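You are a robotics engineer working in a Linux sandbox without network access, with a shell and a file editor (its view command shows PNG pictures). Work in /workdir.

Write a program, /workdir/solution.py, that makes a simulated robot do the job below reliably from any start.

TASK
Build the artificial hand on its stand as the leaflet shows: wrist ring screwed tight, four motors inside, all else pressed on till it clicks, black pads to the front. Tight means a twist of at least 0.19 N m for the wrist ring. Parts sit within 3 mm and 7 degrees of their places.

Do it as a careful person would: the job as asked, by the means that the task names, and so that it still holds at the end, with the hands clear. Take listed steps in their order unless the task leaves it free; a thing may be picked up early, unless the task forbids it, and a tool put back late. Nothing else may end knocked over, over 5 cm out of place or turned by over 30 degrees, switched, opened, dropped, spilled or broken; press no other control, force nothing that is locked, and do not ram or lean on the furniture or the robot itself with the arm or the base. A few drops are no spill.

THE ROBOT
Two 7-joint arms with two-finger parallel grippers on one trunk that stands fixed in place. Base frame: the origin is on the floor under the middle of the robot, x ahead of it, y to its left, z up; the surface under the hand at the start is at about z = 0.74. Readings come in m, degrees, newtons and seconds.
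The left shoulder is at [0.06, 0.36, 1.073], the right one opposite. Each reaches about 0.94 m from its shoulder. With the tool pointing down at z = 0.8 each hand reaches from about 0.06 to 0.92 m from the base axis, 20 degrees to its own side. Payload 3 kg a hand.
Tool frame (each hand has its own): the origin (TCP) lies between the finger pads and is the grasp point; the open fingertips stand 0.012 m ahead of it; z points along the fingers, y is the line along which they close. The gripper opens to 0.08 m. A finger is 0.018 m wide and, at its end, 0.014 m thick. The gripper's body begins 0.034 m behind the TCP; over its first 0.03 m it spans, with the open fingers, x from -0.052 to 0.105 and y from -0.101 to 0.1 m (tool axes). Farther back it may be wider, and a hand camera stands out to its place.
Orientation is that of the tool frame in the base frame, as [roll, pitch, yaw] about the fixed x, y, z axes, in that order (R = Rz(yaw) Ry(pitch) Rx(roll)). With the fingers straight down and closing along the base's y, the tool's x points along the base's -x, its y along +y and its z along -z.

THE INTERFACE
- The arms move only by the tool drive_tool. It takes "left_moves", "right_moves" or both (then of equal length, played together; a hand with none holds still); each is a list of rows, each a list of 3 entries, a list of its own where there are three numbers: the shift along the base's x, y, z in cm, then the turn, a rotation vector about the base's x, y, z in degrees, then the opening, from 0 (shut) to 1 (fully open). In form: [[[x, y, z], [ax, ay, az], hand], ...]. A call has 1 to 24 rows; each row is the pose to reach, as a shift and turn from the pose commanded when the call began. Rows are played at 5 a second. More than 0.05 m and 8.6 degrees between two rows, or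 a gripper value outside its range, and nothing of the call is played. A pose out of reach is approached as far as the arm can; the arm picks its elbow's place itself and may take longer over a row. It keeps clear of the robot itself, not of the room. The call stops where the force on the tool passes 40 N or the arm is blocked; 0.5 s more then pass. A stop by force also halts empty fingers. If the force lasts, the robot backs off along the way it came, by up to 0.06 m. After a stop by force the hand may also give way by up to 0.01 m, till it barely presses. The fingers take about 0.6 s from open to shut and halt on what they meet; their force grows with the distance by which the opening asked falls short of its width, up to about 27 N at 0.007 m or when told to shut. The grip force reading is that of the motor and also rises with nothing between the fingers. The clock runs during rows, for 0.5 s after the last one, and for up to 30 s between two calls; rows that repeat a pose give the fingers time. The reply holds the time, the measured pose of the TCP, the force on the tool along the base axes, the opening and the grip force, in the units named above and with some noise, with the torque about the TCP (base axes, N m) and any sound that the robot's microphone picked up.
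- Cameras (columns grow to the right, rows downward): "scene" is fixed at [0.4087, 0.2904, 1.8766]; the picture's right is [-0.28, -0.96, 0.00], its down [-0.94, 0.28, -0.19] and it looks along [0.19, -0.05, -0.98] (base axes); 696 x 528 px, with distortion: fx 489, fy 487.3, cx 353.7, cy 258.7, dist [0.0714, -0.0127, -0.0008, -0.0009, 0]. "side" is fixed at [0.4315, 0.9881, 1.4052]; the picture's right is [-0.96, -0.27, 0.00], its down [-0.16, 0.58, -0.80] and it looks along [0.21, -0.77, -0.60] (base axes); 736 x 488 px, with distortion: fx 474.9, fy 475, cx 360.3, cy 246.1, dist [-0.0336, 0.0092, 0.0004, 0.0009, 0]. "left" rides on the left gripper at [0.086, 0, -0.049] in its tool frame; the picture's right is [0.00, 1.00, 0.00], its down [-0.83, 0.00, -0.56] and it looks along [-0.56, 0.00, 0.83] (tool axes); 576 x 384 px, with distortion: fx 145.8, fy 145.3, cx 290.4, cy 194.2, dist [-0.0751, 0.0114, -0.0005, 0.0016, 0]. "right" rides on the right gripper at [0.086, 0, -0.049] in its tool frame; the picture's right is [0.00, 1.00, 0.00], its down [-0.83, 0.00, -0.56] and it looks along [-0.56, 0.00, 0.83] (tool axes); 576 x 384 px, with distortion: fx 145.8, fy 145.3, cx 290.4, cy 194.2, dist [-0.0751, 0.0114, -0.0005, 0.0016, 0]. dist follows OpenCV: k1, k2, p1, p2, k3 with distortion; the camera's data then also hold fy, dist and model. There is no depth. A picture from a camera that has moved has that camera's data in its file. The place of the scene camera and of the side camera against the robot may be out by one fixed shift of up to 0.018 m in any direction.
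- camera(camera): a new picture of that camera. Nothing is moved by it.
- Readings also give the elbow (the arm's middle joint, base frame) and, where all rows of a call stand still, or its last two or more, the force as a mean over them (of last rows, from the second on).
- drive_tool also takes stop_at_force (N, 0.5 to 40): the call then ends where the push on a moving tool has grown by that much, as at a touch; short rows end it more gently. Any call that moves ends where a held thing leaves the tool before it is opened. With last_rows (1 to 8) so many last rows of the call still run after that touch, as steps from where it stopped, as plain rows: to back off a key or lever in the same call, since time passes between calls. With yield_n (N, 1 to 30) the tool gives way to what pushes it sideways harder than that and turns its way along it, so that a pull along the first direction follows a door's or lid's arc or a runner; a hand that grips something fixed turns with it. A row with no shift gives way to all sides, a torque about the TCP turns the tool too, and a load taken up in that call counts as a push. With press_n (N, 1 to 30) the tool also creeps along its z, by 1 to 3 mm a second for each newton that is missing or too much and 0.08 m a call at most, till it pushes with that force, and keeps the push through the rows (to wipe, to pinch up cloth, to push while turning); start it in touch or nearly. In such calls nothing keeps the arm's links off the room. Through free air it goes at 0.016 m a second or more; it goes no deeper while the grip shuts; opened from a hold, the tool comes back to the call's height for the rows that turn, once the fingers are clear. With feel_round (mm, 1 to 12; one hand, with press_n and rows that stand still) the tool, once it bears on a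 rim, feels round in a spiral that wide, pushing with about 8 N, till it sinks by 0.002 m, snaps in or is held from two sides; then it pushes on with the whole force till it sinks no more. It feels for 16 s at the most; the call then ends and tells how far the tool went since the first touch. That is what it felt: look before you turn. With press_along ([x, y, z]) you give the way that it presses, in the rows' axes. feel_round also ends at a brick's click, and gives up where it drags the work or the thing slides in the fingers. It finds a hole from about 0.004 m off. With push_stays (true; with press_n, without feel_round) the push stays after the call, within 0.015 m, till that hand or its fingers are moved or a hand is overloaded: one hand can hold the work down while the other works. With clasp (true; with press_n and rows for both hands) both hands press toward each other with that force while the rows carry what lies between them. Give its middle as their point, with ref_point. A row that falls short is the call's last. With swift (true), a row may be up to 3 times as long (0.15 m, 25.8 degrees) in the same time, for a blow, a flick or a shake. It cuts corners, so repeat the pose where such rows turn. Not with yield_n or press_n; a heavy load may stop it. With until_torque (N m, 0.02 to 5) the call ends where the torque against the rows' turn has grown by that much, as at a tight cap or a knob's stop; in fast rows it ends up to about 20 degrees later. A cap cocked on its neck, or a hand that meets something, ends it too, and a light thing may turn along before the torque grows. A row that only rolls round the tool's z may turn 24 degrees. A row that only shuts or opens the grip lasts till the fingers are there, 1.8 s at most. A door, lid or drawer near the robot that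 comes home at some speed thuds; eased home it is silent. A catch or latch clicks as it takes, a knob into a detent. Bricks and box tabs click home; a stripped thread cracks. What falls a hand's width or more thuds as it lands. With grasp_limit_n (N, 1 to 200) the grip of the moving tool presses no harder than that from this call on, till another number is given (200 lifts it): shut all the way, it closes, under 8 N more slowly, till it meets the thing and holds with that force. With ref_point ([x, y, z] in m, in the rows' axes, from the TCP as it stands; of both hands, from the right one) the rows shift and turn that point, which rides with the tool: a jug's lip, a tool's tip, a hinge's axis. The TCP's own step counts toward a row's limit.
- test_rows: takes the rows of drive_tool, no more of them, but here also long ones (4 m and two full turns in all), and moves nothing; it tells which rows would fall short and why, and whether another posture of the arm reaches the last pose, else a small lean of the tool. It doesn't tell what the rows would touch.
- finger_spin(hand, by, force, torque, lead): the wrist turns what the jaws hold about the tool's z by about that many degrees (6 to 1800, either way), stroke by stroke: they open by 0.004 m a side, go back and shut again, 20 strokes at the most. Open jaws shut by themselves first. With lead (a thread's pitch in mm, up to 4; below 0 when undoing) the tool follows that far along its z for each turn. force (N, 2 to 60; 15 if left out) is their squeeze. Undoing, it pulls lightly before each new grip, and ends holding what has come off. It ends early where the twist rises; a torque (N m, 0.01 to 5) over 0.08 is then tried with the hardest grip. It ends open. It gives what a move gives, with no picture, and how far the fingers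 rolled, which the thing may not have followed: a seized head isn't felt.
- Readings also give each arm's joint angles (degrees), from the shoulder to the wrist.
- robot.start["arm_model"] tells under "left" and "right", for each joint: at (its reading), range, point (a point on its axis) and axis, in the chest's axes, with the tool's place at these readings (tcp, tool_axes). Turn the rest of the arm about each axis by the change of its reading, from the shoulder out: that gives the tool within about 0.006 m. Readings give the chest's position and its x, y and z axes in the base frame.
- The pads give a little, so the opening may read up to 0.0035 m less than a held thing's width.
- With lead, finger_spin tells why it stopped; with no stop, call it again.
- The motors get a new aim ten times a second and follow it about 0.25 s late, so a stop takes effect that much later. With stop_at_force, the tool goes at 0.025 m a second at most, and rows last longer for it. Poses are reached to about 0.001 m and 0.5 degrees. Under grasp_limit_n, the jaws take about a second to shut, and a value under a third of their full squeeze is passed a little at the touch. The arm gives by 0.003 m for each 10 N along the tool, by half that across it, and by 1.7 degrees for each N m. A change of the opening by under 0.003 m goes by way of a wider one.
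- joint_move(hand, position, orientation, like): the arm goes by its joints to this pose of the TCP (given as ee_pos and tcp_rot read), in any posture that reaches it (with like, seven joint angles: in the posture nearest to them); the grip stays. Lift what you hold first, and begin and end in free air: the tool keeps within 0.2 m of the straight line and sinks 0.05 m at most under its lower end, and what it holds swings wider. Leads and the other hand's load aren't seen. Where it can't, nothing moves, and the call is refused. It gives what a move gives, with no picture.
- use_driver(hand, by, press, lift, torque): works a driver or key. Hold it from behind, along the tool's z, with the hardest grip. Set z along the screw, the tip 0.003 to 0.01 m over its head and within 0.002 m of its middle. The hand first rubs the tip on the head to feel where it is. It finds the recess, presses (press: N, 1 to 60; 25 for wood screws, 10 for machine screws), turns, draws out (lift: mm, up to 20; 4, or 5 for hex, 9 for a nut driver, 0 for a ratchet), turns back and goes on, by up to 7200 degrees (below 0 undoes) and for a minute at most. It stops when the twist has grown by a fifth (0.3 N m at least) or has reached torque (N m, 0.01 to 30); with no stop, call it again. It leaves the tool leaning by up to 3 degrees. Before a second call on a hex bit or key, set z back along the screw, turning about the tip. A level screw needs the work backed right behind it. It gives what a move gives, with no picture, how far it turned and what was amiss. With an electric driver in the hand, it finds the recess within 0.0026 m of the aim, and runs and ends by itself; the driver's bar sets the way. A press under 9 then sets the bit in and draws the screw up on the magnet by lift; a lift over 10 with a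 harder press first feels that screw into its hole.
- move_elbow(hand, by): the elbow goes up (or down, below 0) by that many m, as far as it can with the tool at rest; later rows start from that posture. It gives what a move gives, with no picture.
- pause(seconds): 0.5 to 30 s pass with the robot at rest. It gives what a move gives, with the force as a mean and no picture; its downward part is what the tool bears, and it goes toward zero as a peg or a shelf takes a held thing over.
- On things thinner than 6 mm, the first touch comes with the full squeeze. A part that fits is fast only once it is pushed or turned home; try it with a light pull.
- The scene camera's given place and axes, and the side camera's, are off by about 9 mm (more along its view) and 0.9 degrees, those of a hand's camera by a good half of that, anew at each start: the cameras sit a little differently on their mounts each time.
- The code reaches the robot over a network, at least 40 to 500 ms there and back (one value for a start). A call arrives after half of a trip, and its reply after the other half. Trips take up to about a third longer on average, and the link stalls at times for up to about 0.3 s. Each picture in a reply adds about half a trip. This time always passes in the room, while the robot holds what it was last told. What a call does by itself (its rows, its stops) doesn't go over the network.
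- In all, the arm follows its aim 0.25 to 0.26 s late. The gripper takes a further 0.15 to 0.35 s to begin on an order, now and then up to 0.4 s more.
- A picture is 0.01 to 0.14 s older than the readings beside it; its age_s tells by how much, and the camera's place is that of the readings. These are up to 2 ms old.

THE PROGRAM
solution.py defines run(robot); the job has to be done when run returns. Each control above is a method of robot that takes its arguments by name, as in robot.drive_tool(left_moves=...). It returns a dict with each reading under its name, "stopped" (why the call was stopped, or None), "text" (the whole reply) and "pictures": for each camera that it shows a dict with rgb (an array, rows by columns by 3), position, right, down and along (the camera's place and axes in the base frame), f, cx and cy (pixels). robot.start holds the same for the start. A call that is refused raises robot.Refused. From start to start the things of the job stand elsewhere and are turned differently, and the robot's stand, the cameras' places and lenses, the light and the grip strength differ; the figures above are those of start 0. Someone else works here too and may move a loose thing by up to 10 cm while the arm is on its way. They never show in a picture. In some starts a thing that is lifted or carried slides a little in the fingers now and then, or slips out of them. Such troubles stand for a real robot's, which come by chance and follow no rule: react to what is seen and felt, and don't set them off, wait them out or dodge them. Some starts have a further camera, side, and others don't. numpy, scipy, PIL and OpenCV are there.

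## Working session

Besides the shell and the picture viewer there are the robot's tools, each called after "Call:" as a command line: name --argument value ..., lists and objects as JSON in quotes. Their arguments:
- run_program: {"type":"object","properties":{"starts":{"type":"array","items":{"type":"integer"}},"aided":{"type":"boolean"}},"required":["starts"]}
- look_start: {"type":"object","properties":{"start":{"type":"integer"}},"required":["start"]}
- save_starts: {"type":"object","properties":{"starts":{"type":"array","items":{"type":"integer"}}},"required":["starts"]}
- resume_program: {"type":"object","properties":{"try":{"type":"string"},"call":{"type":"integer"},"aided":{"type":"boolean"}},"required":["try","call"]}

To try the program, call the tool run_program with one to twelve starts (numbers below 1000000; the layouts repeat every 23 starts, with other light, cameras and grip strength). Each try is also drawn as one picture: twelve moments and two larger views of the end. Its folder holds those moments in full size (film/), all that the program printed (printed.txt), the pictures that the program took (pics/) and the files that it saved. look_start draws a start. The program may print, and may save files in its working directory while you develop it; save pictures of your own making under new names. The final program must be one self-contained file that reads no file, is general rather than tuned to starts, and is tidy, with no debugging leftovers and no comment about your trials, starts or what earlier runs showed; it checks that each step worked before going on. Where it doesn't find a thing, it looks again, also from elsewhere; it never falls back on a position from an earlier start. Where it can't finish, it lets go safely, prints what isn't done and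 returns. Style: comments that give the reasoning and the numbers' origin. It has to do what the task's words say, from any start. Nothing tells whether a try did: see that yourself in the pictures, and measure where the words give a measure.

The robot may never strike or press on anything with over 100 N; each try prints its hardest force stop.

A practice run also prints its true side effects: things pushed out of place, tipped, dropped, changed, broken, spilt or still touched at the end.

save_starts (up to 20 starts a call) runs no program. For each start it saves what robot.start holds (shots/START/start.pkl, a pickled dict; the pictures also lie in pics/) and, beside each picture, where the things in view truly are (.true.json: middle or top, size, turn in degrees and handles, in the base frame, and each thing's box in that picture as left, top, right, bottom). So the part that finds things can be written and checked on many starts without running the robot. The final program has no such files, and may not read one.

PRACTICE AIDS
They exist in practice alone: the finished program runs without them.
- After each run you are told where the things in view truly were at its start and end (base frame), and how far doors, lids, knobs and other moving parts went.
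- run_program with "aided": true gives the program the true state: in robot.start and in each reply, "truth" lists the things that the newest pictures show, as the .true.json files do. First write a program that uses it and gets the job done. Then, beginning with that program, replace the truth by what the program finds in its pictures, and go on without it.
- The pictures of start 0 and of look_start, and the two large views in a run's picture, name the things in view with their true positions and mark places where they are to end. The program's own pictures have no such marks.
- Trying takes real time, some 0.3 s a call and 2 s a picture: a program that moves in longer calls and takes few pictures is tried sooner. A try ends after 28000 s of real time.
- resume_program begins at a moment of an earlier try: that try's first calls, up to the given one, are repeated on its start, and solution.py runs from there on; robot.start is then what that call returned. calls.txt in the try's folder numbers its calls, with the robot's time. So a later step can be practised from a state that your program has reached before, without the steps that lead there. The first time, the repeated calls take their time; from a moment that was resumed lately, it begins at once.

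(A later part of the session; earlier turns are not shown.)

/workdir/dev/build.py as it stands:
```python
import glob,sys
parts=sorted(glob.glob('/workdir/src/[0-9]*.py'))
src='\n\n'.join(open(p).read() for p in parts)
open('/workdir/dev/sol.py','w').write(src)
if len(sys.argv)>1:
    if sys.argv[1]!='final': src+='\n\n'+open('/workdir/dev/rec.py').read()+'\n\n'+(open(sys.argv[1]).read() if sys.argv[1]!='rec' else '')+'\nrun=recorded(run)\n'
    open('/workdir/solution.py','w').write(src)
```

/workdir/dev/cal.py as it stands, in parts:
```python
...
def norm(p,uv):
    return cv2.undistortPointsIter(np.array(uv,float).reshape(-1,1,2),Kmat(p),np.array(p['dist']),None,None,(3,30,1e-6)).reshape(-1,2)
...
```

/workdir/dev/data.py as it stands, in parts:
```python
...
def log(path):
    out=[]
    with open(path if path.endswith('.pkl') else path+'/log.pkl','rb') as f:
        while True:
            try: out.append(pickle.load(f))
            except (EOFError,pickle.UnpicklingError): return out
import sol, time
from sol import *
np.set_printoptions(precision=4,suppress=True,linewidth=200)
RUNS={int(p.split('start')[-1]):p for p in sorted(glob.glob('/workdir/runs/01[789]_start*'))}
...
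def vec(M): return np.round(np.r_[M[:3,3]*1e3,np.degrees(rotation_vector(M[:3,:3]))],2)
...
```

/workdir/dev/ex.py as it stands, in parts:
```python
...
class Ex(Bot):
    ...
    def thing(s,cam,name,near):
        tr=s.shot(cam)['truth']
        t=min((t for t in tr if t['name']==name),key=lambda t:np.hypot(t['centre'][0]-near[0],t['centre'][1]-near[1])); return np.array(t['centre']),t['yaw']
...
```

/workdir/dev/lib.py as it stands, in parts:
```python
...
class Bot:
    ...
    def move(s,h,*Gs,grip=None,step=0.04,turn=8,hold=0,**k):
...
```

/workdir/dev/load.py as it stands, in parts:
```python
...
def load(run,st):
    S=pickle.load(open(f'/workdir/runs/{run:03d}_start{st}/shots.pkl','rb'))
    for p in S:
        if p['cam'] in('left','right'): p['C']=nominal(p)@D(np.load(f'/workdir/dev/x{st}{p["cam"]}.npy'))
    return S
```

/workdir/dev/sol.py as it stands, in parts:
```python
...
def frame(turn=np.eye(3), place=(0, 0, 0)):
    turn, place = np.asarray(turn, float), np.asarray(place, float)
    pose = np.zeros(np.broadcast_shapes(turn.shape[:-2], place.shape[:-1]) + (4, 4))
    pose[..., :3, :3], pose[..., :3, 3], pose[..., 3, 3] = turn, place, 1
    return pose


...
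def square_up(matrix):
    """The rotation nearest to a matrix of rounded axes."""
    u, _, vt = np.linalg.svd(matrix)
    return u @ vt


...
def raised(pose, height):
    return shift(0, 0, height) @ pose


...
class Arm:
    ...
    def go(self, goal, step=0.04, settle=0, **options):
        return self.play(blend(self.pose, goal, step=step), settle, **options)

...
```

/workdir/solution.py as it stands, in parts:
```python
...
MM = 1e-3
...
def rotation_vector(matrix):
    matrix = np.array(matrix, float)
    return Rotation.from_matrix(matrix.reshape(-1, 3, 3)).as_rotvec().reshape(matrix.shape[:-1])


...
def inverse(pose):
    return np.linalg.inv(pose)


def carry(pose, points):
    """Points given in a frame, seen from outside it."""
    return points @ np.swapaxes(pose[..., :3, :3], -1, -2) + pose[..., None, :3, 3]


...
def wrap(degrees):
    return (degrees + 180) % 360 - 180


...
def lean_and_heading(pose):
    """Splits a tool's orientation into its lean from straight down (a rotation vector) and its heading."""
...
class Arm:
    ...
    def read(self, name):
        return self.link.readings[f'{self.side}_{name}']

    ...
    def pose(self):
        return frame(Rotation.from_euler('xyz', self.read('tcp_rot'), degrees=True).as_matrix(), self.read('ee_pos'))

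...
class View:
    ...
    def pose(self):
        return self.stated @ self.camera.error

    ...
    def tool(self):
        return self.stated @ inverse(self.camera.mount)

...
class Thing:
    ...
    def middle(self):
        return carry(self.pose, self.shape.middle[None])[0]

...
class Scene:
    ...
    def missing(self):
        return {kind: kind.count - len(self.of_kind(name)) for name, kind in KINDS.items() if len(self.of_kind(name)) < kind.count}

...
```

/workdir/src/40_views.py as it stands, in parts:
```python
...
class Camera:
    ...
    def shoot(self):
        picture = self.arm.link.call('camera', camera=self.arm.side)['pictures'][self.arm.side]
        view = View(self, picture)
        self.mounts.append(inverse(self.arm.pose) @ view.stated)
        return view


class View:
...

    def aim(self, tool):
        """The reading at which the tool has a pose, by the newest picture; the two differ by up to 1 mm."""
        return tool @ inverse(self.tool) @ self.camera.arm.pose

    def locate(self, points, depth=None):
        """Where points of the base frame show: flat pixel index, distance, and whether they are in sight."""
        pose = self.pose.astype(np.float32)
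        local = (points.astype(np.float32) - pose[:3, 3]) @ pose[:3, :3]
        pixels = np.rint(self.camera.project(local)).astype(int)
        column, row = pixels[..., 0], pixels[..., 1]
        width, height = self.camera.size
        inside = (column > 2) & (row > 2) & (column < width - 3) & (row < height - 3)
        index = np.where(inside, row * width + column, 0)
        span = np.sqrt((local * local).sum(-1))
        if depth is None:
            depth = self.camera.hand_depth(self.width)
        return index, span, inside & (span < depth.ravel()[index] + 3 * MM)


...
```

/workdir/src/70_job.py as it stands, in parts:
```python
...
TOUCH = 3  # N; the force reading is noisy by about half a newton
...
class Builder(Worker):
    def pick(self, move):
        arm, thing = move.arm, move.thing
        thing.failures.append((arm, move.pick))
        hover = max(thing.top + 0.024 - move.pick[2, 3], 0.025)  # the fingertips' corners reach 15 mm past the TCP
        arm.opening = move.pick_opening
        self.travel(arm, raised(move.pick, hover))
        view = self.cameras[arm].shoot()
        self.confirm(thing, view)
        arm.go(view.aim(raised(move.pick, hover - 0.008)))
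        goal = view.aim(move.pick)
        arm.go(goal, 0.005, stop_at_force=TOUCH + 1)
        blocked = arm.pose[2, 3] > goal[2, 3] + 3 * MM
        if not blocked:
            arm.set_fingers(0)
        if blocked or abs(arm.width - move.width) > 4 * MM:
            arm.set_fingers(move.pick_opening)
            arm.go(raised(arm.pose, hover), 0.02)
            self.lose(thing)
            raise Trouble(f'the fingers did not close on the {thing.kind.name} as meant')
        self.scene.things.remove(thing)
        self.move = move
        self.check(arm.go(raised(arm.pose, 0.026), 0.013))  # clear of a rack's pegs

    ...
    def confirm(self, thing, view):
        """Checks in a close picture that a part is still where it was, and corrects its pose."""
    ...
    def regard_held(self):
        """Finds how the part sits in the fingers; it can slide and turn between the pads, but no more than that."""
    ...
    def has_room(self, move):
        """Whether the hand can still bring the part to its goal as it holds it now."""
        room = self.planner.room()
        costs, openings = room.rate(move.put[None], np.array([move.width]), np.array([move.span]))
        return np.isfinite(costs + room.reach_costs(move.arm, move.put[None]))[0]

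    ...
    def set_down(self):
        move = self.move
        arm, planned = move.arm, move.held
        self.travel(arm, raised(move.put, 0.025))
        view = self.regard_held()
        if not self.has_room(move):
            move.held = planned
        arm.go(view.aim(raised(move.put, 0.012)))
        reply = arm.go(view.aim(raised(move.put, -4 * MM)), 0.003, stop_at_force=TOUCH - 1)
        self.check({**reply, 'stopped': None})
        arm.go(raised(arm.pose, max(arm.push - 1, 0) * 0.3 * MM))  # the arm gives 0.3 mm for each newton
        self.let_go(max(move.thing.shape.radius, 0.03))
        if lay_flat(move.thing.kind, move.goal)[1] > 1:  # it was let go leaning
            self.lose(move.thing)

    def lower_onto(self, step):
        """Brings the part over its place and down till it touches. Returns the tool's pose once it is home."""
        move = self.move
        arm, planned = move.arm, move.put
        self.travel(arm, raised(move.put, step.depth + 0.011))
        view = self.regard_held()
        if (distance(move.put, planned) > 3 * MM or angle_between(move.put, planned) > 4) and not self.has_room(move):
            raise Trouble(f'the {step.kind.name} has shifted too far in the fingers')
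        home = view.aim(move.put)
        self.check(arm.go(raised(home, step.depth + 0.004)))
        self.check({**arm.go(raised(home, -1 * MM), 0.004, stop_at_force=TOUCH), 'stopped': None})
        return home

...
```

```bash
cd /workdir; cat > dev/rec.py <<'E'
import pickle, time as _time, traceback as _tb
_T=open('trace.txt','w'); _S={'n':0,'r':None,'truth':[]}
def tr(*a):
    print('%4d %6.1f'%(_S['n'],(_S['r'] or {}).get('time',0)),*a,file=_T,flush=True)
def _slim(r):
    r=dict(r)
    if r.get('pictures'): r['pictures']={k:{**p,'rgb':cv2.imencode('.png',p['rgb'])[1]} for k,p in r['pictures'].items()}
    return r
class Recorder:
    def __init__(s,robot):
        s.r=robot; s.start=robot.start; s.Refused=robot.Refused; s.f=open('log.pkl','wb')
        pickle.dump(('start',{},robot.start),s.f)
    def __getattr__(s,name):
        def call(**k):
            r=getattr(s.r,name)(**k); _S['n']+=1; pickle.dump((name,k,_slim(r)),s.f); s.f.flush()
            if 'left_ee_pos' in r: _S['r']=r
            if r.get('truth'): _S['truth']=r['truth']
            opts={a:b for a,b in k.items() if 'moves' not in a and a!='press_along'}
            if name!='camera' and (opts or r.get('stopped') or r.get('heard') or any('reach' in x for x in r)):
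                h=k.get('hand') or ('left' if 'left_moves' in k else 'right')
                tr('      .',name[:5],opts,'pos',(np.array(r[h+'_ee_pos'])*1e3).round(1),'F',r[h+'_ft_force'],r.get(h+'_mean force',''),'w %.1f'%(r[h+'_width']*1e3),str(r.get('stopped'))[-60:],r.get('heard',''),[(x,r[x]) for x in r if 'reach' in x or 'went' in x or 'rolled' in x])
            return r
        return call
_TN={'finger motor':'motor','hand palm':'palm'}
def _true(kind,pose):
    c=[t for t in _S['truth'] if _TN.get(t['name'],t['name'])==kind.name]
    if not c: return ''
    m=carry(pose,kind.shape.middle[None])[0]; t=min(c,key=lambda t:np.linalg.norm(m-t['centre']))
    return 'est-true %s yaw %.1f tilt %.1f/%s'%(((m-t['centre'])*1e3).round(1),wrap(np.degrees(np.arctan2(pose[1,0],pose[0,0]))-t['yaw']),np.degrees(np.arccos(pose[2,2].clip(-1,1))),t['tilt'])
def _vec(M): return np.round(np.r_[M[:3,3]*1e3,np.degrees(rotation_vector(M[:3,:3]))],1)
def _desc(m):
    f=lambda T:'%.0f/%.0f'%(lean_and_heading(T)[1],np.degrees(np.linalg.norm(lean_and_heading(T)[0])))
    return f"{m.arm.side[0]} {m.thing.kind.name} {m.thing.middle.round(3)} z{np.degrees(np.arccos(m.thing.pose[2,2].clip(-1,1))):.0f} pick {f(m.pick)} o{(m.pick_opening-m.width)*1e3:.0f} put {f(m.put)} o{(m.put_opening-m.width)*1e3:.0f} tcp{(inverse(m.held)[:3,3]*1e3).round()} w{m.width*1e3:.0f} c{m.cost:.1f} -> {m.goal[:3,3].round(3)}"
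def _wrap(cls,name,after=None,before=None):
    f=getattr(cls,name)
    def g(s,*a,**k):
        b=before(s,*a) if before else None
        try: r=f(s,*a,**k)
        except Trouble as t: tr('   !!',name,t); raise
        if after:
            try: after(s,r,b,*a)
            except Exception: tr(_tb.format_exc())
        return r
    setattr(cls,name,g)
def _state(s,tag):
    sc=s.scene; pickle.dump(dict(tag=tag,n=_S['n'],err=[c.error for c in s.cameras.values()],col=[c.table_colour for c in s.cameras.values()],things=[(t.kind.name,t.pose,t.built) for t in sc.things[1:]],leaf=(sc.things[0].shape.pieces[0]/MM,sc.things[0].pose),**({'maps':(sc.beyond,sc.top,sc.floor)} if tag=='stock' else {})),_ST); _ST.flush()
_ST=open('states.pkl','wb')
np.set_printoptions(suppress=True,linewidth=250)
_wrap(Job,'next_move',lambda s,r,b,*a:(tr('MOVE' if r[1] else 'STAGE',_desc(r[0])),_state(s,'move')))
_wrap(Worker,'take_stock',lambda s,r,b:(tr('stock',_vec(r.pose),'missing',[k.name for k in s.scene.missing()]),_state(s,'stock')))
_wrap(Builder,'confirm',lambda s,r,b,t,v:tr('   confirm moved',_vec(inverse(b)@t.pose),_true(t.kind,t.pose)),lambda s,t,v:t.pose)
_wrap(Builder,'pick',lambda s,r,b,m:tr('   picked w %.1f'%(m.arm.width*1e3)))
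_wrap(Builder,'regard_held',lambda s,r,b:tr('   held moved',_vec(inverse(b)@s.move.held),_true(s.move.thing.kind,r.tool@s.move.held),'| plan',_true(s.move.thing.kind,r.tool@b)),lambda s:s.move.held)
_wrap(Builder,'lower_onto',lambda s,r,b,st:tr('   touch - home',((s.move.arm.pose-r)[:3,3]*1e3).round(1),'home',(r[:3,3]*1e3).round(1)))
_wrap(Builder,'holds_fast',lambda s,r,b:tr('   fast',r))
_wrap(Builder,'let_go',lambda s,r,b,*a:tr('   let go',_true(b.thing.kind,b.goal)),lambda s,*a:s.move)
_wrap(Scene,'drop_moved',lambda s,r,b,*a:r and tr('   moved:',[(t.kind.name,t.middle.round(3)) for t in r]))
_wrap(Scene,'search',lambda s,r,b,*a:tr('   search found',[(t.kind.name,t.middle.round(3).tolist(),'?'*t.doubtful) for t in s.things if t not in b][:4],'missing',[k.name for k in s.missing()]),lambda s,*a:list(s.things))
for _n in('press_on','screw_on','set_down','put_aside'): _wrap(Builder,_n)
def recorded(f):
    def g(robot):
        t=_time.time(); c=_time.process_time()
        try: f(Recorder(robot))
        except Exception: print(_tb.format_exc())
        print('real s',round(_time.time()-t),'cpu',round(_time.process_time()-c),'robot s',_S['r']['time'],'calls',_S['n'])
    return g
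E
python - <<'E'
p='/workdir/dev/data.py'; s=open(p).read()
s=s.replace("""            try: out.append(pickle.load(f))
""","""            try:
                out.append(pickle.load(f))
                for p in (out[-1][2].get('pictures') or {}).values():
                    if p['rgb'].ndim<3: p['rgb']=cv2.imdecode(p['rgb'],1)
""")
open(p,'w').write(s)
E
python dev/build.py rec; python -c "import ast;ast.parse(open('solution.py').read())"
```

```text
(no output)
```

Call:
run_program --starts '[2]' --aided true

```text
start 2: the program ran to its end; ended at 311 s after 155 calls; force stops 0; side effects: none; picture: runs/020_start2/film.png
truly, at the start (base frame, m): finger motor middle [0.713, 0.642, 0.757], turned 21.0 degrees; finger motor middle [0.739, 0.452, 0.759], turned -94.0 degrees; finger motor middle [0.736, 0.406, 0.759], turned -94.0 degrees; finger motor middle [0.733, 0.36, 0.759], turned -94.0 degrees; wrist ring middle [0.644, 0.26, 0.75], turned 116.0 degrees; hand palm middle [0.855, 0.29, 0.777], turned 74.0 degrees; knuckle bar middle [0.791, 0.023, 0.758], turned -116.0 degrees; finger link middle [0.582, 0.293, 0.765], turned 121.0 degrees; fingertip middle [0.745, -0.118, 0.762], turned -45.0 degrees; finger link middle [0.56, 0.394, 0.765], turned -106.0 degrees; fingertip middle [0.59, 0.192, 0.762], turned 145.0 degrees; finger link middle [0.572, 0.435, 0.765], turned -125.0 degrees; fingertip middle [0.545, -0.222, 0.762], turned -7.0 degrees; finger link middle [0.641, 0.373, 0.775], turned -37.0 degrees; fingertip middle [0.708, -0.186, 0.762], turned 137.0 degrees; thumb link middle [0.616, 0.62, 0.762], turned 157.0 degrees
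truly, at the end (base frame, m): finger motor middle [0.713, 0.642, 0.757], turned 21.0 degrees; finger motor middle [0.739, 0.452, 0.759], turned -94.0 degrees; finger motor middle [0.736, 0.406, 0.759], turned -94.0 degrees; finger motor middle [0.733, 0.36, 0.759], turned -94.0 degrees; wrist ring middle [0.644, 0.26, 0.75], turned 116.0 degrees; hand palm middle [0.855, 0.29, 0.777], turned 74.0 degrees; knuckle bar middle [0.791, 0.023, 0.758], turned -116.0 degrees; finger link middle [0.582, 0.293, 0.765], turned 121.0 degrees; fingertip middle [0.745, -0.118, 0.762], turned -45.0 degrees; finger link middle [0.56, 0.394, 0.765], turned -106.0 degrees; fingertip middle [0.59, 0.192, 0.762], turned 145.0 degrees; finger link middle [0.572, 0.435, 0.765], turned -125.0 degrees; fingertip middle [0.545, -0.222, 0.762], turned -7.0 degrees; finger link middle [0.641, 0.373, 0.775], turned -37.0 degrees; fingertip middle [0.708, -0.186, 0.762], turned 137.0 degrees; thumb link middle [0.616, 0.62, 0.762], turned 157.0 degrees
wrist ring: the fingers did not close on the wrist ring as meant
wrist ring: the fingers did not close on the wrist ring as meant
wrist ring: the fingers did not close on the wrist ring as meant
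wrist ring: the fingers did not close on the wrist ring as meant
wrist ring: the fingers did not close on the wrist ring as meant
wrist ring: the fingers did not close on the wrist ring as meant
wrist ring: the fingers did not close on the wrist ring as meant
Giving up: the wrist ring could not be fitted
Not done: wrist ring, palm, motor, motor, motor, motor, knuckle bar, battery, thumb link, thumb tip, finger link, finger link, finger link, finger link, fingertip, fingertip, fingertip, fingertip
real s 314 cpu 82 robot s 311.2 calls 155
```

```bash
cd /workdir; head -40 runs/020_start2/trace.txt; cd dev; python - <<'E'
from data import *
L=log('/workdir/runs/020_start2')
for i,(n,k,r) in enumerate(L):
    if 60<i<90 and n!='camera': print(i,n,len(k.get('left_moves',[])),np.round(k.get('left_moves',[[0,0,0]])[-1][2],2),r['left_ee_pos'],r['left_width'],r['left_gripper_force'],r['left_ft_force'],r['stopped'])
E
```

```text
  49   74.3 Traceback (most recent call last):
  File "solution.py", line 2030, in g
    try: after(s,r,b,*a)
         ~~~~~^^^^^^^^^^
  File "solution.py", line 2047, in <lambda>
    _wrap(Scene,'search',lambda s,r,b,*a:tr('   search found',[(t.kind.name,t.middle.round(3).tolist(),'?'*t.doubtful) for t in s.things if t not in b][:4],'missing',[k.name for k in s.missing()]),lambda s,*a:list(s.things))
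                                                                                                       ~~~^~~~~~~~~~~
TypeError: can't multiply sequence by non-int of type 'numpy.bool'

  49   74.3 Traceback (most recent call last):
  File "solution.py", line 2030, in g
    try: after(s,r,b,*a)
         ~~~~~^^^^^^^^^^
  File "solution.py", line 2047, in <lambda>
    _wrap(Scene,'search',lambda s,r,b,*a:tr('   search found',[(t.kind.name,t.middle.round(3).tolist(),'?'*t.doubtful) for t in s.things if t not in b][:4],'missing',[k.name for k in s.missing()]),lambda s,*a:list(s.things))
                                                                                                       ~~~^~~~~~~~~~~
TypeError: can't multiply sequence by non-int of type 'numpy.bool'

  57  121.5    search found [] missing []
  57  121.5 stock [760.2 160.1 740.    0.   -0.  -89.9] missing []
  57  121.5 MOVE l wrist ring [0.644 0.261 0.75 ] z0 pick -70/0 o12 put -60/0 o12 tcp[-0. -0. 16.] w44 c0.7 -> [0.76  0.16  0.776]
  60  139.7    confirm moved [-0.6 -0.3 -0.   0.   0.  -1.2] est-true [-0.4  1.2  0.1] yaw 128.2 tilt 0.0/0
  62  142.7       . drive {'stop_at_force': 4} pos [644.  260.  752.3] F [0.2, 0.4, -0.7]  w 56.0 ose now lies on the row's line, as far along as the tool got  []
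  64  144.4    !! pick the fingers did not close on the wrist ring as meant
  72  158.0 Traceback (most recent call last):
  File "solution.py", line 2030, in g
    try: after(s,r,b,*a)
         ~~~~~^^^^^^^^^^
  File "solution.py", line 2047, in <lambda>
    _wrap(Scene,'search',lambda s,r,b,*a:tr('   search found',[(t.kind.name,t.middle.round(3).tolist(),'?'*t.doubtful) for t in s.things if t not in b][:4],'missing',[k.name for k in s.missing()]),lambda s,*a:list(s.things))
                                                                                                       ~~~^~~~~~~~~~~
TypeError: can't multiply sequence by non-int of type 'numpy.bool'

  72  158.0 MOVE l wrist ring [0.644 0.261 0.75 ] z0 pick 25/0 o12 put -60/0 o12 tcp[-0. -0. 16.] w44 c0.8 -> [0.76  0.16  0.776]
  74  163.9    confirm moved [-0.4  0.9 -0.  -0.  -0.  -0.1] est-true [-1.   0.3  0.1] yaw -31.5 tilt 0.0/0
  76  166.9       . drive {'stop_at_force': 4} pos [641.8 259.9 752.6] F [-0.4, -0.4, -0.7]  w 56.1 ose now lies on the row's line, as far along as the tool got  []
  78  168.8    !! pick the fingers did not close on the wrist ring as meant
  87  185.5 Traceback (most recent call last):
  File "solution.py", line 2030, in g
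    try: after(s,r,b,*a)
61 drive_tool 1 0.7 [0.6441, 0.2612, 0.7767] 0.056 0.0 [-0.6, -0.7, 0.1] None
62 drive_tool 6 0.7 [0.644, 0.26, 0.7523] 0.056 0.1 [0.2, 0.4, -0.7] stopped in row 6 (left hand): the force on the tool changed by as much as was asked; the commanded pose now lies on the row's line, as far along as the tool got
63 drive_tool 1 0.7 [0.6442, 0.26, 0.7523] 0.056 0.1 [0.5, 0.3, 0.6] None
64 drive_tool 2 0.7 [0.6436, 0.2598, 0.7807] 0.056 0.1 [0.2, -0.5, 0.5] None
65 drive_tool 14 1.0 [0.6576, 0.2658, 0.8307] 0.0799 0.1 [-0.8, -0.1, -0.7] None
67 drive_tool 16 1.0 [0.6358, 0.2731, 0.8315] 0.0799 0.0 [-0.1, -0.3, -0.5] None
69 drive_tool 16 1.0 [0.6336, 0.2528, 0.8309] 0.0799 0.1 [0.6, 0.2, 0.6] None
71 drive_tool 8 1.0 [0.6409, 0.248, 0.8312] 0.0799 0.0 [-0.8, 0.3, -0.8] None
73 drive_tool 12 0.7 [0.6439, 0.26, 0.7845] 0.0561 0.0 [-0.4, -0.5, 0.8] None
75 drive_tool 1 0.7 [0.6431, 0.261, 0.7759] 0.0561 0.0 [0.5, 0.0, 0.3] None
76 drive_tool 6 0.7 [0.6418, 0.2599, 0.7526] 0.0561 0.1 [-0.4, -0.4, -0.7] stopped in row 6 (left hand): the force on the tool changed by as much as was asked; the commanded pose now lies on the row's line, as far along as the tool got
77 drive_tool 1 0.7 [0.6412, 0.2609, 0.7527] 0.0561 0.1 [0.4, 0.7, 0.0] None
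78 drive_tool 2 0.7 [0.6425, 0.2606, 0.782] 0.0561 0.0 [0.8, 0.5, 0.2] None
79 drive_tool 14 1.0 [0.6508, 0.2635, 0.8105] 0.0799 0.0 [0.1, 0.0, 0.3] None
80 drive_tool 13 1.0 [0.6555, 0.2654, 0.8306] 0.0799 0.1 [-0.1, -0.2, -0.1] None
82 drive_tool 16 1.0 [0.6365, 0.2719, 0.831] 0.0799 0.1 [0.3, 0.1, 0.4] None
84 drive_tool 16 1.0 [0.6314, 0.2505, 0.8312] 0.0799 0.1 [1.0, 0.5, -0.1] None
86 drive_tool 8 1.0 [0.6403, 0.2472, 0.8309] 0.0799 0.0 [-0.2, -0.7, 0.1] None
88 drive_tool 12 0.7 [0.6434, 0.2554, 0.8053] 0.056 0.0 [-0.4, 0.3, 0.2] None
89 drive_tool 12 0.7 [0.6431, 0.2611, 0.7832] 0.056 0.0 [-0.2, -0.5, 0.7] None
```

```bash
cd /workdir; sed -i "s/'?'\*t.doubtful/'?'*int(t.doubtful)/" dev/rec.py; cd dev; python - <<'E'
from data import *
L=log('/workdir/runs/020_start2')
def P(r,h): return frame(Rotation.from_euler('xyz', r[h+'_tcp_rot'], degrees=True).as_matrix(), r[h+'_ee_pos'])
M=[]
for i,(n,k,r) in enumerate(L):
    if n=='camera' and k['camera']=='left':
        p=r['pictures']['left']; C=frame(square_up(np.array([p['right'],p['down'],p['along']]).T),p['position'])
        M.append((i,inverse(P(L[i-1][2],'left'))@C,P(L[i-1][2],'left'),C))
m=np.mean([x[1] for x in M],0); m=frame(square_up(m[:3,:3]),m[:3,3])
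for i,x,T,C in M[:44]:
    T2=C@inverse(m); print(i,((T2-T)[:3,3]*1e3).round(1),vec(inverse(T)@T2)[3:],T[:3,3].round(3),round(lean_and_heading(T)[1]))
print(L[60][2]['text'][:600])
print(L[61][2]['text'][:1200])
E
```

```text
23 [ 0.2  0.  -0.3] [-0.02 -0.01 -0.02] [0.6   0.62  0.876] 20
25 [0.1 0.2 0.1] [-0.01 -0.05  0.01] [0.6   0.439 0.874] -20
27 [ 0.2  0.1 -0.2] [-0.   -0.03 -0.01] [0.6   0.26  0.877] 20
29 [-0.2  0.3  0.2] [-0.02 -0.06  0.01] [0.601 0.101 0.874] -20
31 [ 0.1  0.5 -0. ] [ 0.01 -0.03  0.  ] [0.719 0.029 0.875] 60
33 [ 0.1 -0.   0.2] [ 0.02  0.02 -0.01] [0.74  0.129 0.874] 10
35 [-0.4 -0.2  0.3] [-0.02 -0.03 -0.03] [0.739 0.282 0.877] -25
37 [-0.1  0.2  0.3] [-0.02  0.03 -0.02] [0.741 0.439 0.875] 25
39 [-0.1  0.3 -0. ] [-0.02  0.01 -0.  ] [0.741 0.621 0.874] -25
41 [0.1 0.2 0.1] [-0.06 -0.05  0.01] [0.759 0.62  0.875] -130
43 [-0.1  0.3 -0.2] [-0.03  0.   -0.05] [0.79  0.439 0.876] -175
45 [-0.5  0.1 -0.1] [-0.06 -0.03  0.  ] [0.79  0.262 0.874] -160
47 [-0.6  0.6 -0.2] [0.02 0.   0.  ] [0.788 0.079 0.876] 170
49 [ 0.  -0.  -0.1] [-0.   -0.04  0.02] [0.772 0.221 0.874] -90
51 [0.2 0.3 0. ] [ 0.06  0.08 -0.03] [0.81  0.141 0.797] 160
53 [0.1 0.1 0. ] [-0.01 -0.01 -0.05] [0.811 0.18  0.799] -160
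55 [0.1 0.3 0.1] [-0.06  0.01 -0.  ] [0.734 0.207 0.797] -60
57 [-0.   0.3  0.1] [ 0.03  0.02 -0.04] [0.719 0.125 0.798] 40
60 [-0.  -0.  -0.1] [-0.06  0.01  0.02] [0.644 0.261 0.785] -69
66 [0.  0.3 0.2] [ 0.02  0.03 -0.02] [0.658 0.266 0.831] -160
68 [ 0.1  0.5 -0.1] [-0.06  0.02  0.02] [0.636 0.273 0.832] -60
70 [0.1 0.4 0. ] [ 0.07 -0.02  0.04] [0.634 0.253 0.831] 40
72 [ 0.   0.2 -0.1] [0.07 0.04 0.01] [0.641 0.248 0.831] 80
74 [-0.1 -0.  -0.2] [0.01 0.05 0.04] [0.644 0.26  0.784] 25
81 [-0.3  0.3 -0.2] [-0.04 -0.02 -0.02] [0.656 0.265 0.831] -160
83 [-0.2  0.3  0. ] [-0.03  0.01  0.05] [0.636 0.272 0.831] -60
85 [ 0.2  0.3 -0. ] [ 0.01 -0.03 -0.  ] [0.631 0.25  0.831] 40
87 [0.1 0.2 0.1] [ 0.04 -0.03  0.03] [0.64  0.247 0.831] 80
90 [-0.2  0.5  0. ] [ 0.03  0.03 -0.  ] [0.643 0.261 0.783] -69
96 [-0.1  0.1 -0.1] [-0.04 -0.    0.03] [0.657 0.266 0.831] -160
98 [-0.1  0.4 -0.4] [-0.05  0.02  0.06] [0.636 0.273 0.832] -60
100 [ 0.2  0.3 -0.1] [ 0.06 -0.06 -0.04] [0.632 0.253 0.831] 40
102 [ 0.3  0.4 -0.3] [0.04 0.04 0.04] [0.642 0.248 0.83 ] 80
104 [-0.1  0.5 -0.1] [ 0.02  0.   -0.01] [0.645 0.26  0.784] 26
111 [-0.   0.8 -0.1] [0.02 0.02 0.05] [0.656 0.266 0.831] -160
113 [-0.1  0.1 -0.1] [-0.01 -0.02 -0.01] [0.637 0.274 0.831] -60
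115 [0.1 0.4 0.2] [ 0.04 -0.01 -0.04] [0.632 0.252 0.83 ] 40
117 [ 0.   0.3 -0.1] [ 0.01 -0.    0.02] [0.641 0.247 0.832] 80
119 [-0.2  0.1  0.2] [ 0.04 -0.01 -0.02] [0.643 0.26  0.784] 24
126 [ 0.   0.3 -0. ] [ 0.02  0.02 -0.06] [0.657 0.266 0.831] -160
128 [-0.3  0.3  0.1] [-0.03  0.02 -0.01] [0.636 0.272 0.832] -60
130 [0.1 0.  0.2] [ 0.08 -0.   -0.02] [0.633 0.252 0.83 ] 40
132 [-0.1 -0.   0. ] [ 0.02 -0.03  0.05] [0.64  0.248 0.832] 80
135 [-0.   0.4 -0. ] [ 0.01  0.04 -0.04] [0.643 0.26  0.784] -73
taken
time: 140.8
left_ee_pos: [0.6441, 0.2612, 0.7767]
left_tcp_rot: [179.9, 0.0, 109.5]
left_ft_force: [-0.6, -0.7, 0.1]
left_torque: [-0.04, -0.01, -0.01]
left_width: 0.056
left_gripper_force: 0.0
left_joint angles: [-1.0, 36.0, 10.0, 116.2, -12.4, 28.8, -52.5]
left_elbow: [0.312, 0.3513, 1.2815]
right_ee_pos: [0.3802, -0.4799, 1.0483]
right_tcp_rot: [179.9, -0.1, -179.9]
right_ft_force: [-1.0, 0.0, 0.5]
right_torque: [0.02, 0.0, 0.0]
right_width: 0.0801
right_gripper_force: 0.1
right_joint angles: [-44.1, -38.8, 22.6, 155.7, 15.8, 61.9, -33.9]
right_elbow: [-0.0198, -0.2413, 1.367]
left joints allow a turn about the tool's z of: [180.0, -220.0]
chest position: [-0.0, 0.0001, 1.0729]
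chest axes: [[1.0, 0.0, 0.0001], [0.0, 1.0, 0.0], [-0.0001, 0.0, 1.0]]
```

```bash
cd /workdir; python - <<'E'
import re
p='src/40_views.py'; s=open(p).read()
a=s.index("    def aim(self, tool):"); b=s.index("    def locate(")
s=s[:a]+s[b:]
open(p,'w').write(s)
p='src/70_job.py'; s=open(p).read()
s=s.replace("""        view = self.cameras[arm].shoot()
        self.confirm(thing, view)
        arm.go(view.aim(raised(move.pick, hover - 0.008)))
        goal = view.aim(move.pick)
        arm.go(goal, 0.005, stop_at_force=TOUCH + 1)
        blocked = arm.pose[2, 3] > goal[2, 3] + 3 * MM
""","""        self.confirm(thing, self.cameras[arm].shoot())
        arm.go(raised(move.pick, hover - 0.008))
        arm.go(move.pick, 0.005, stop_at_force=TOUCH + 1)
        blocked = arm.pose[2, 3] > move.pick[2, 3] + 3 * MM
""")
s=s.replace("view.aim(raised(move.put, 0.012))","raised(move.put, 0.012)").replace("view.aim(raised(move.put, -4 * MM))","raised(move.put, -4 * MM)").replace("view.aim(move.put)","move.put").replace("view = self.regard_held()","self.regard_held()")
open(p,'w').write(s)
E
grep -n "aim(" src/*.py; python dev/build.py rec
```

```text
(no output)
```

Call:
run_program --starts '[2]' --aided true

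```text
start 2: the program ran to its end; ended at 666 s after 353 calls; force stops 0; side effects: none; picture: runs/021_start2/film.png
truly, at the start (base frame, m): finger motor middle [0.713, 0.642, 0.757], turned 21.0 degrees; finger motor middle [0.739, 0.452, 0.759], turned -94.0 degrees; finger motor middle [0.736, 0.406, 0.759], turned -94.0 degrees; finger motor middle [0.733, 0.36, 0.759], turned -94.0 degrees; wrist ring middle [0.644, 0.26, 0.75], turned 116.0 degrees; hand palm middle [0.855, 0.29, 0.777], turned 74.0 degrees; knuckle bar middle [0.791, 0.023, 0.758], turned -116.0 degrees; finger link middle [0.582, 0.293, 0.765], turned 121.0 degrees; fingertip middle [0.745, -0.118, 0.762], turned -45.0 degrees; finger link middle [0.56, 0.394, 0.765], turned -106.0 degrees; fingertip middle [0.59, 0.192, 0.762], turned 145.0 degrees; finger link middle [0.572, 0.435, 0.765], turned -125.0 degrees; fingertip middle [0.545, -0.222, 0.762], turned -7.0 degrees; finger link middle [0.641, 0.373, 0.775], turned -37.0 degrees; fingertip middle [0.708, -0.186, 0.762], turned 137.0 degrees; thumb link middle [0.616, 0.62, 0.762], turned 157.0 degrees
truly, at the end (base frame, m): finger motor middle [0.713, 0.642, 0.757], turned 21.0 degrees; finger motor middle [0.739, 0.452, 0.759], turned -94.0 degrees; finger motor middle [0.736, 0.406, 0.759], turned -94.0 degrees; finger motor middle [0.733, 0.36, 0.759], turned -94.0 degrees; wrist ring middle [0.76, 0.16, 0.786], turned 128.0 degrees; hand palm middle [0.63, 0.068, 0.777], turned -75.0 degrees; knuckle bar middle [0.791, 0.023, 0.758], turned -116.0 degrees; finger link middle [0.582, 0.293, 0.765], turned 121.0 degrees; fingertip middle [0.745, -0.118, 0.762], turned -45.0 degrees;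 finger link middle [0.56, 0.394, 0.765], turned -106.0 degrees; fingertip middle [0.59, 0.192, 0.762], turned 145.0 degrees; finger link middle [0.572, 0.435, 0.765], turned -125.0 degrees; fingertip middle [0.545, -0.222, 0.762], turned -7.0 degrees; finger link middle [0.641, 0.373, 0.775], turned -37.0 degrees; fingertip middle [0.708, -0.186, 0.762], turned 137.0 degrees; thumb link middle [0.616, 0.62, 0.762], turned 157.0 degrees
palm: the palm did not go home
palm: the palm did not go home
palm: the palm did not go home
palm: the palm did not go home
palm: the palm did not go home
palm: the palm did not go home
palm: the palm did not go home
Giving up: the palm could not be fitted
Not done: palm, motor, motor, motor, motor, knuckle bar, battery, thumb link, thumb tip, finger link, finger link, finger link, finger link, fingertip, fingertip, fingertip, fingertip
real s 828 cpu 102 robot s 666.2 calls 353
```

```bash
cd /workdir; head -70 runs/021_start2/trace.txt | cut -c1-260
```

```text
  49   73.5    search found [('stand', [0.76, 0.16, 0.777], ''), ('palm', [0.855, 0.29, 0.777], ''), ('knuckle bar', [0.791, 0.022, 0.758], ''), ('wrist ring', [0.644, 0.261, 0.75], '')] missing []
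  49   73.5    search found [('motor', [0.713, 0.642, 0.757], '')] missing []
  57  120.6    search found [] missing []
  57  120.6 stock [760.2 160.3 740.   -0.    0.  -89.9] missing []
  57  120.6 MOVE l wrist ring [0.644 0.261 0.75 ] z0 pick -71/0 o12 put -60/0 o12 tcp[-0. -0. 16.] w44 c0.7 -> [0.76  0.16  0.776]
  60  138.2    confirm moved [ 0.  -0.6  0.   0.   0.   0.4] est-true [-0.3  1.2  0.1] yaw 68.0 tilt 0.0/0
  62  140.9       . drive {'stop_at_force': 4} pos [643.  260.5 755.2] F [0.2, 0.4, -0.6]  w 56.2 None  []
  64  143.7    picked w 44.8
  66  145.7    held moved [-0.3  0.8  0.6 -0.9  0.   0. ] est-true [ 0.8 -0.2 -0.1] yaw 82.8 tilt 0.8/0 | plan est-true [ 0.1  0.5 -0.6] yaw 82.8 tilt 0.1/0
  68  149.4       . drive {'stop_at_force': 3} pos [759.7 160.8 797. ] F [-0.6, -0.7, 0.5]  w 44.7 ose now lies on the row's line, as far along as the tool got  []
  68  149.4    touch - home [ 0.3 -0.2  6.1] home [759.4 161.  790.9]
  69  166.6       . drive {'press_n': 4, 'feel_round': 3} pos [759.7 160.8 797. ] F [-1.7, -0.6, 2.8] [0.91, -0.41, 2.76] w 44.6 None  [('the left tool went since the first touch', [0.0, 0.0, -0.0001])]
  70  244.4       . finge {'hand': 'left', 'by': 1500, 'lead': 2, 'torque': 0.3, 'force': 15} pos [759.8 160.1 793.1] F [0.5, -0.1, -0.2] [0.07, -0.09, 0.02] w 68.2 the twist at the wrist rose to the torque asked for  [('fingers rolled', 1022.0)]
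  72  247.4    let go est-true [0.2 0.3 0. ] yaw 82.1 tilt 0.0/0
  76  254.5 MOVE l palm [0.855 0.29  0.777] z0 pick 74/10 o13 put -90/10 o13 tcp[-2. -1. 69.] w34 c3.0 -> [0.76  0.16  0.796]
  79  260.6    confirm moved [ 0.1  0.3 -0.  -0.  -0.  -0.2] est-true [-0.5  0.5  0.4] yaw -0.2 tilt 0.0/0
  81  263.6       . drive {'stop_at_force': 4} pos [859.3 273.4 809.5] F [-0.1, 0.1, 1.3]  w 45.9 ose now lies on the row's line, as far along as the tool got  []
  83  265.9    picked w 33.4
  86  272.1    held moved [ 0.5 -0.1 -0.8 -0.5  0.4 -0.3] est-true [ 0.4 -1.2 -0.5] yaw -0.1 tilt 0.8/1 | plan est-true [ 0.2 -0.4  0.5] yaw 0.2 tilt 0.1/1
  88  275.3       . drive {'stop_at_force': 3} pos [758.  162.1 866.9] F [0.3, -0.2, -0.4]  w 33.4 ose now lies on the row's line, as far along as the tool got  []
  88  275.3    touch - home [-0.2 -0.8  1.2] home [758.2 162.9 865.7]
  89  276.6       . drive {'press_n': 10} pos [758.3 161.5 865.8] F [-1.8, -3.1, 8.0] [-0.94, -1.19, 6.17] w 33.4 None snap []
  91  278.6    fast False
  92  279.9       . drive {} pos [758.  162.7 890.6] F [0.2, 0.1, -1.8]  w 33.4 None pop []
  94  281.1    held moved [ 0.2  0.  -0.1 -0.1  0.  -0. ] est-true [ 0.4 -1.2 -0.8] yaw -0.6 tilt 0.3/0 | plan est-true [ 0.3 -1.  -0.7] yaw -0.6 tilt 0.3/0
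  96  284.1       . drive {'stop_at_force': 3} pos [758.4 162.2 869.5] F [-0.6, -2.2, -0.1]  w 33.4 ose now lies on the row's line, as far along as the tool got  []
  96  284.1    touch - home [ 0.2 -0.9  3.8] home [758.2 163.1 865.7]
  97  285.4       . drive {'press_n': 10} pos [758.4 161.7 865.8] F [-3.8, -2.5, 8.8] [-2.89, -2.35, 5.5] w 33.5 None snap []
  99  287.3    fast False
 100  288.7       . drive {} pos [757.9 163.8 889.5] F [-0.3, 0.1, -0.3]  w 33.1 None pop []
 102  290.3    held moved [ 0.1  0.2 -0.1  0.2 -0.1 -0.1] est-true [ 0.1 -0.3 -0.4] yaw -0.6 tilt 0.1/0 | plan est-true [ 0.  -0.2 -0.4] yaw -0.5 tilt 0.3/0
 104  292.6       . drive {'stop_at_force': 3} pos [758.7 163.4 882.7] F [-0.7, 0.5, -0.5]  w 33.1 ose now lies on the row's line, as far along as the tool got  []
 104  292.6    touch - home [ 0.5  0.3 16.9] home [758.2 163.1 865.8]
 105  296.7       . drive {'press_n': 5, 'feel_round': 4} pos [758.2 161.7 866.2] F [-0.6, -0.2, -0.1] [-0.76, -0.48, 1.04] w 33.1 d from two sides; the commanded pose is now the measured one snap [('the left tool went since the first touch', [-0.0003, -0.0017
 106  298.1       . drive {'press_n': 10} pos [758.2 161.7 866.2] F [-4.4, 0.8, 7.9] [-3.46, 0.51, 7.02] w 33.1 None  []
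 108  300.0    fast False
 109  301.5       . drive {} pos [757.4 161.9 889.2] F [-0.4, 0.3, -1.2]  w 33.1 None pop []
 109  301.5    !! press_on the palm did not go home
 111  308.1    held moved [-0.3  0.1  0.1  0.2  0.1  0. ] est-true [ 1.1 -0.7 -0.4] yaw -0.9 tilt 0.3/0 | plan est-true [ 1.2 -1.  -0.5] yaw -0.9 tilt 0.1/0
 113  311.1       . drive {'stop_at_force': 2} pos [614.2  77.9 809.7] F [0.5, 0.0, 0.4]  w 33.1 ose now lies on the row's line, as far along as the tool got  []
 116  314.9    let go est-true [-0.  -1.   0.4] yaw 0.0 tilt 0.0/0
 116  314.9 MOVE l palm [0.63  0.07  0.777] z0 pick -60/0 o12 put -90/0 o12 tcp[-0. -1. 69.] w34 c1.1 -> [0.76  0.16  0.796]
 118  316.9    confirm moved [-0.4  1.1  0.   0.   0.  -0.7] est-true [ 0.6 -0.2  0.4] yaw -0.7 tilt 0.0/0
 120  319.5       . drive {'stop_at_force': 4} pos [615.4  77.3 807.8] F [-0.3, 0.0, 1.4]  w 46.1 None  []
 122  322.3    picked w 33.3
 124  324.6    held moved [ 0.9  0.2  0.3 -0.3  0.2 -0.4] est-true [ 0.1 -0.4 -0.2] yaw 0.2 tilt 0.5/1 | plan est-true [-0.2  0.7 -0.3] yaw 0.6 tilt 0.2/1
 126  327.8       . drive {'stop_at_force': 3} pos [758.1 160.5 865.9] F [0.0, 0.9, -0.2]  w 33.3 ose now lies on the row's line, as far along as the tool got  []
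 126  327.8    touch - home [-0.1 -1.   1.2] home [758.2 161.5 864.7]
 127  329.2       . drive {'press_n': 10} pos [758.3 160.6 864.7] F [-3.5, 1.3, 8.1] [-2.32, 0.94, 6.32] w 33.3 None snap []
 129  331.1    fast False
 130  332.4       . drive {} pos [758.4 162.1 888.5] F [-0.5, -0.9, -0.6]  w 33.1 None pop []
 132  334.0    held moved [ 0.1  0.1 -0.2  0.1  0.  -0.1] est-true [ 0.1 -0.5 -0.3] yaw 0.1 tilt 0.1/0 | plan est-true [ 0.1 -0.4 -0.1] yaw 0.2 tilt 0.1/0
 134  336.4       . drive {'stop_at_force': 3} pos [758.2 162.5 882.4] F [0.0, -0.2, -2.1]  w 33.1 ose now lies on the row's line, as far along as the tool got  []
 134  336.4    touch - home [-0.   0.9 17.5] home [758.2 161.6 864.9]
 135  340.5       . drive {'press_n': 5, 'feel_round': 4} pos [758.5 160.6 864.8] F [0.1, 0.7, 0.2] [-0.58, -0.83, 1.12] w 33.1 d from two sides; the commanded pose is now the measured one snap [('the left tool went since the first touch', [-0.0001, -0.0011, -
 136  341.9       . drive {'press_n': 10} pos [758.5 160.5 864.8] F [-3.8, 1.1, 8.8] [-3.52, 0.75, 7.34] w 33.1 None  []
 138  343.8    fast False
 139  345.1       . drive {} pos [759.  161.4 889.8] F [0.7, 0.4, -1.2]  w 33.1 None pop []
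 141  346.3    held moved [ 0.   0.2  0.   0.2 -0.   0.1] est-true [ 0.3 -0.1 -0.3] yaw 0.2 tilt 0.1/0 | plan est-true [ 0.2 -0.1 -0.4] yaw 0.1 tilt 0.2/0
 143  348.7       . drive {'stop_at_force': 3} pos [758.2 161.5 881.6] F [0.4, -0.1, -0.9]  w 33.1 ose now lies on the row's line, as far along as the tool got  []
 143  348.7    touch - home [-0.  -0.1 16.7] home [758.2 161.6 864.9]
 144  352.1       . drive {'press_n': 5, 'feel_round': 4} pos [758.2 160.7 864.9] F [2.6, -1.3, -2.5] [-0.13, -0.08, 0.55] w 33.1 d from two sides; the commanded pose is now the measured one snap [('the left tool went since the first touch', [-0.0003, -0.0003,
 145  353.4       . drive {'press_n': 10} pos [758.2 160.7 864.9] F [-2.0, -0.6, 9.5] [-1.12, -0.52, 7.8] w 33.1 None  []
 147  355.3    fast False
 148  356.7       . drive {} pos [758.  161.4 889. ] F [-0.6, -0.4, -2.0]  w 33.1 None pop []
 148  356.7    !! press_on the palm did not go home
 150  363.2    held moved [-0.1 -0.1  0.  -0.1  0.   0.1] est-true [ 0.8 -0.8 -0.3] yaw -0.3 tilt 0.1/0 | plan est-true [ 0.8 -0.9 -0.3] yaw -0.4 tilt 0.2/0
 152  366.3       . drive {'stop_at_force': 2} pos [615.7  81.  808.5] F [0.0, -0.7, -0.6]  w 33.1 ose now lies on the row's line, as far along as the tool got  []
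 155  370.1    let go est-true [ 1.  -1.   0.4] yaw -0.0 tilt 0.0/0
 155  370.1 MOVE l palm [0.63  0.07  0.777] z0 pick 105/20 o12 put 90/20 o12 tcp[-4. -1. 71.] w34 c2.9 -> [0.76  0.16  0.796]
```

```bash
cd /workdir/dev; python - <<'E'
from data import *
L=log('/workdir/runs/021_start2')
for i,(n,k,r) in enumerate(L):
    if i in (88,89,90,91,92,97,98,99,100,106,107,108,127,128,129,136,137,138) and n!='camera': print(i,len(k.get('left_moves',[])),np.round(k.get('left_moves',[[0,0,0]])[-1][0],3),r['left_ee_pos'],r['left_width'],r['left_ft_force'],r.get('left_mean force'),r['stopped'],r.get('heard'))
print(L[89][2]['text'][:700])
E
```

```text
88 6 [ 0.054 -0.023 -2.234] [0.758, 0.1621, 0.8669] 0.0334 [0.3, -0.2, -0.4] None stopped in row 6 (left hand): the force on the tool changed by as much as was asked; the commanded pose now lies on the row's line, as far along as the tool got None
89 4 [0 0 0] [0.7583, 0.1615, 0.8658] 0.0334 [-1.8, -3.1, 8.0] [-0.94, -1.19, 6.17] None snap
90 3 [0.    0.    0.385] [0.7582, 0.1615, 0.8658] 0.0334 [0.1, -3.0, 1.1] [0.89, -2.91, 1.84] None None
91 1 [0. 0. 0.] [0.7582, 0.1615, 0.8658] 0.0334 [1.0, -3.1, 2.0] [0.63, -2.7, 1.58] None None
92 4 [0.    0.    2.586] [0.758, 0.1627, 0.8906] 0.0334 [0.2, 0.1, -1.8] None None pop
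97 4 [0 0 0] [0.7584, 0.1617, 0.8658] 0.0335 [-3.8, -2.5, 8.8] [-2.89, -2.35, 5.5] None snap
98 3 [0.    0.    0.365] [0.7584, 0.1617, 0.8658] 0.0333 [-0.6, -3.2, 3.1] [-0.95, -2.96, 2.83] None None
99 1 [0. 0. 0.] [0.7584, 0.1617, 0.8658] 0.0333 [-0.8, -3.4, 2.2] [-1.13, -2.97, 2.4] None None
100 4 [0.    0.    2.594] [0.7579, 0.1638, 0.8895] 0.0331 [-0.3, 0.1, -0.3] None None pop
106 4 [0 0 0] [0.7582, 0.1617, 0.8662] 0.0331 [-4.4, 0.8, 7.9] [-3.46, 0.51, 7.02] None None
107 3 [0.    0.    0.411] [0.7582, 0.1617, 0.8662] 0.0331 [-0.8, 0.5, 3.1] [-1.76, 0.06, 3.47] None None
108 1 [0. 0. 0.] [0.7582, 0.1617, 0.8662] 0.0331 [-2.0, 0.8, 3.3] [-1.9, 0.24, 3.51] None None
127 4 [0 0 0] [0.7583, 0.1606, 0.8647] 0.0333 [-3.5, 1.3, 8.1] [-2.32, 0.94, 6.32] None snap
128 3 [0.   0.   0.39] [0.7583, 0.1606, 0.8647] 0.0333 [-0.4, -0.1, 1.9] [-0.37, 0.33, 2.47] None None
129 1 [0. 0. 0.] [0.7583, 0.1606, 0.8647] 0.0333 [-0.9, 0.4, 1.9] [-0.17, 0.07, 2.24] None None
136 4 [0 0 0] [0.7585, 0.1605, 0.8648] 0.0331 [-3.8, 1.1, 8.8] [-3.52, 0.75, 7.34] None None
137 3 [0.   0.   0.42] [0.7585, 0.1606, 0.8648] 0.0331 [-3.1, -0.3, 2.0] [-3.3, -0.52, 2.32] None None
138 1 [0. 0. 0.] [0.7585, 0.1606, 0.8648] 0.0331 [-3.2, -1.0, 2.5] [-3.72, -0.83, 2.27] None None
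time: 276.6
left_ee_pos: [0.7583, 0.1615, 0.8658]
left_tcp_rot: [179.3, 10.4, 90.1]
left_ft_force: [-1.8, -3.1, 8.0]
left_mean force: [-0.94, -1.19, 6.17]
left_torque: [0.09, 0.27, 0.03]
left_width: 0.0334
left_gripper_force: 36.3
left_joint angles: [-1.9, 45.5, 20.1, 85.9, -5.7, 47.6, -74.1]
left_elbow: [0.3421, 0.3437, 1.2399]
right_ee_pos: [0.3802, -0.479, 1.0479]
right_tcp_rot: [179.7, -0.1, -179.7]
right_ft_force: [0.1, 0.2, -0.5]
right_mean force: [-0.1, 0.07, 0.15]
right_torque: [-0.03, 0.0, -0.01]
right_width: 0.0801
right_gripper_force: 0.0
right_joint angles: [-42.9, -38.5, 21.6, 155.8, 15.3, 61.7, -33.4]
right_elbow: [-0.0183, -0.2452, 1.3683]
left joints allow a turn about the to
```

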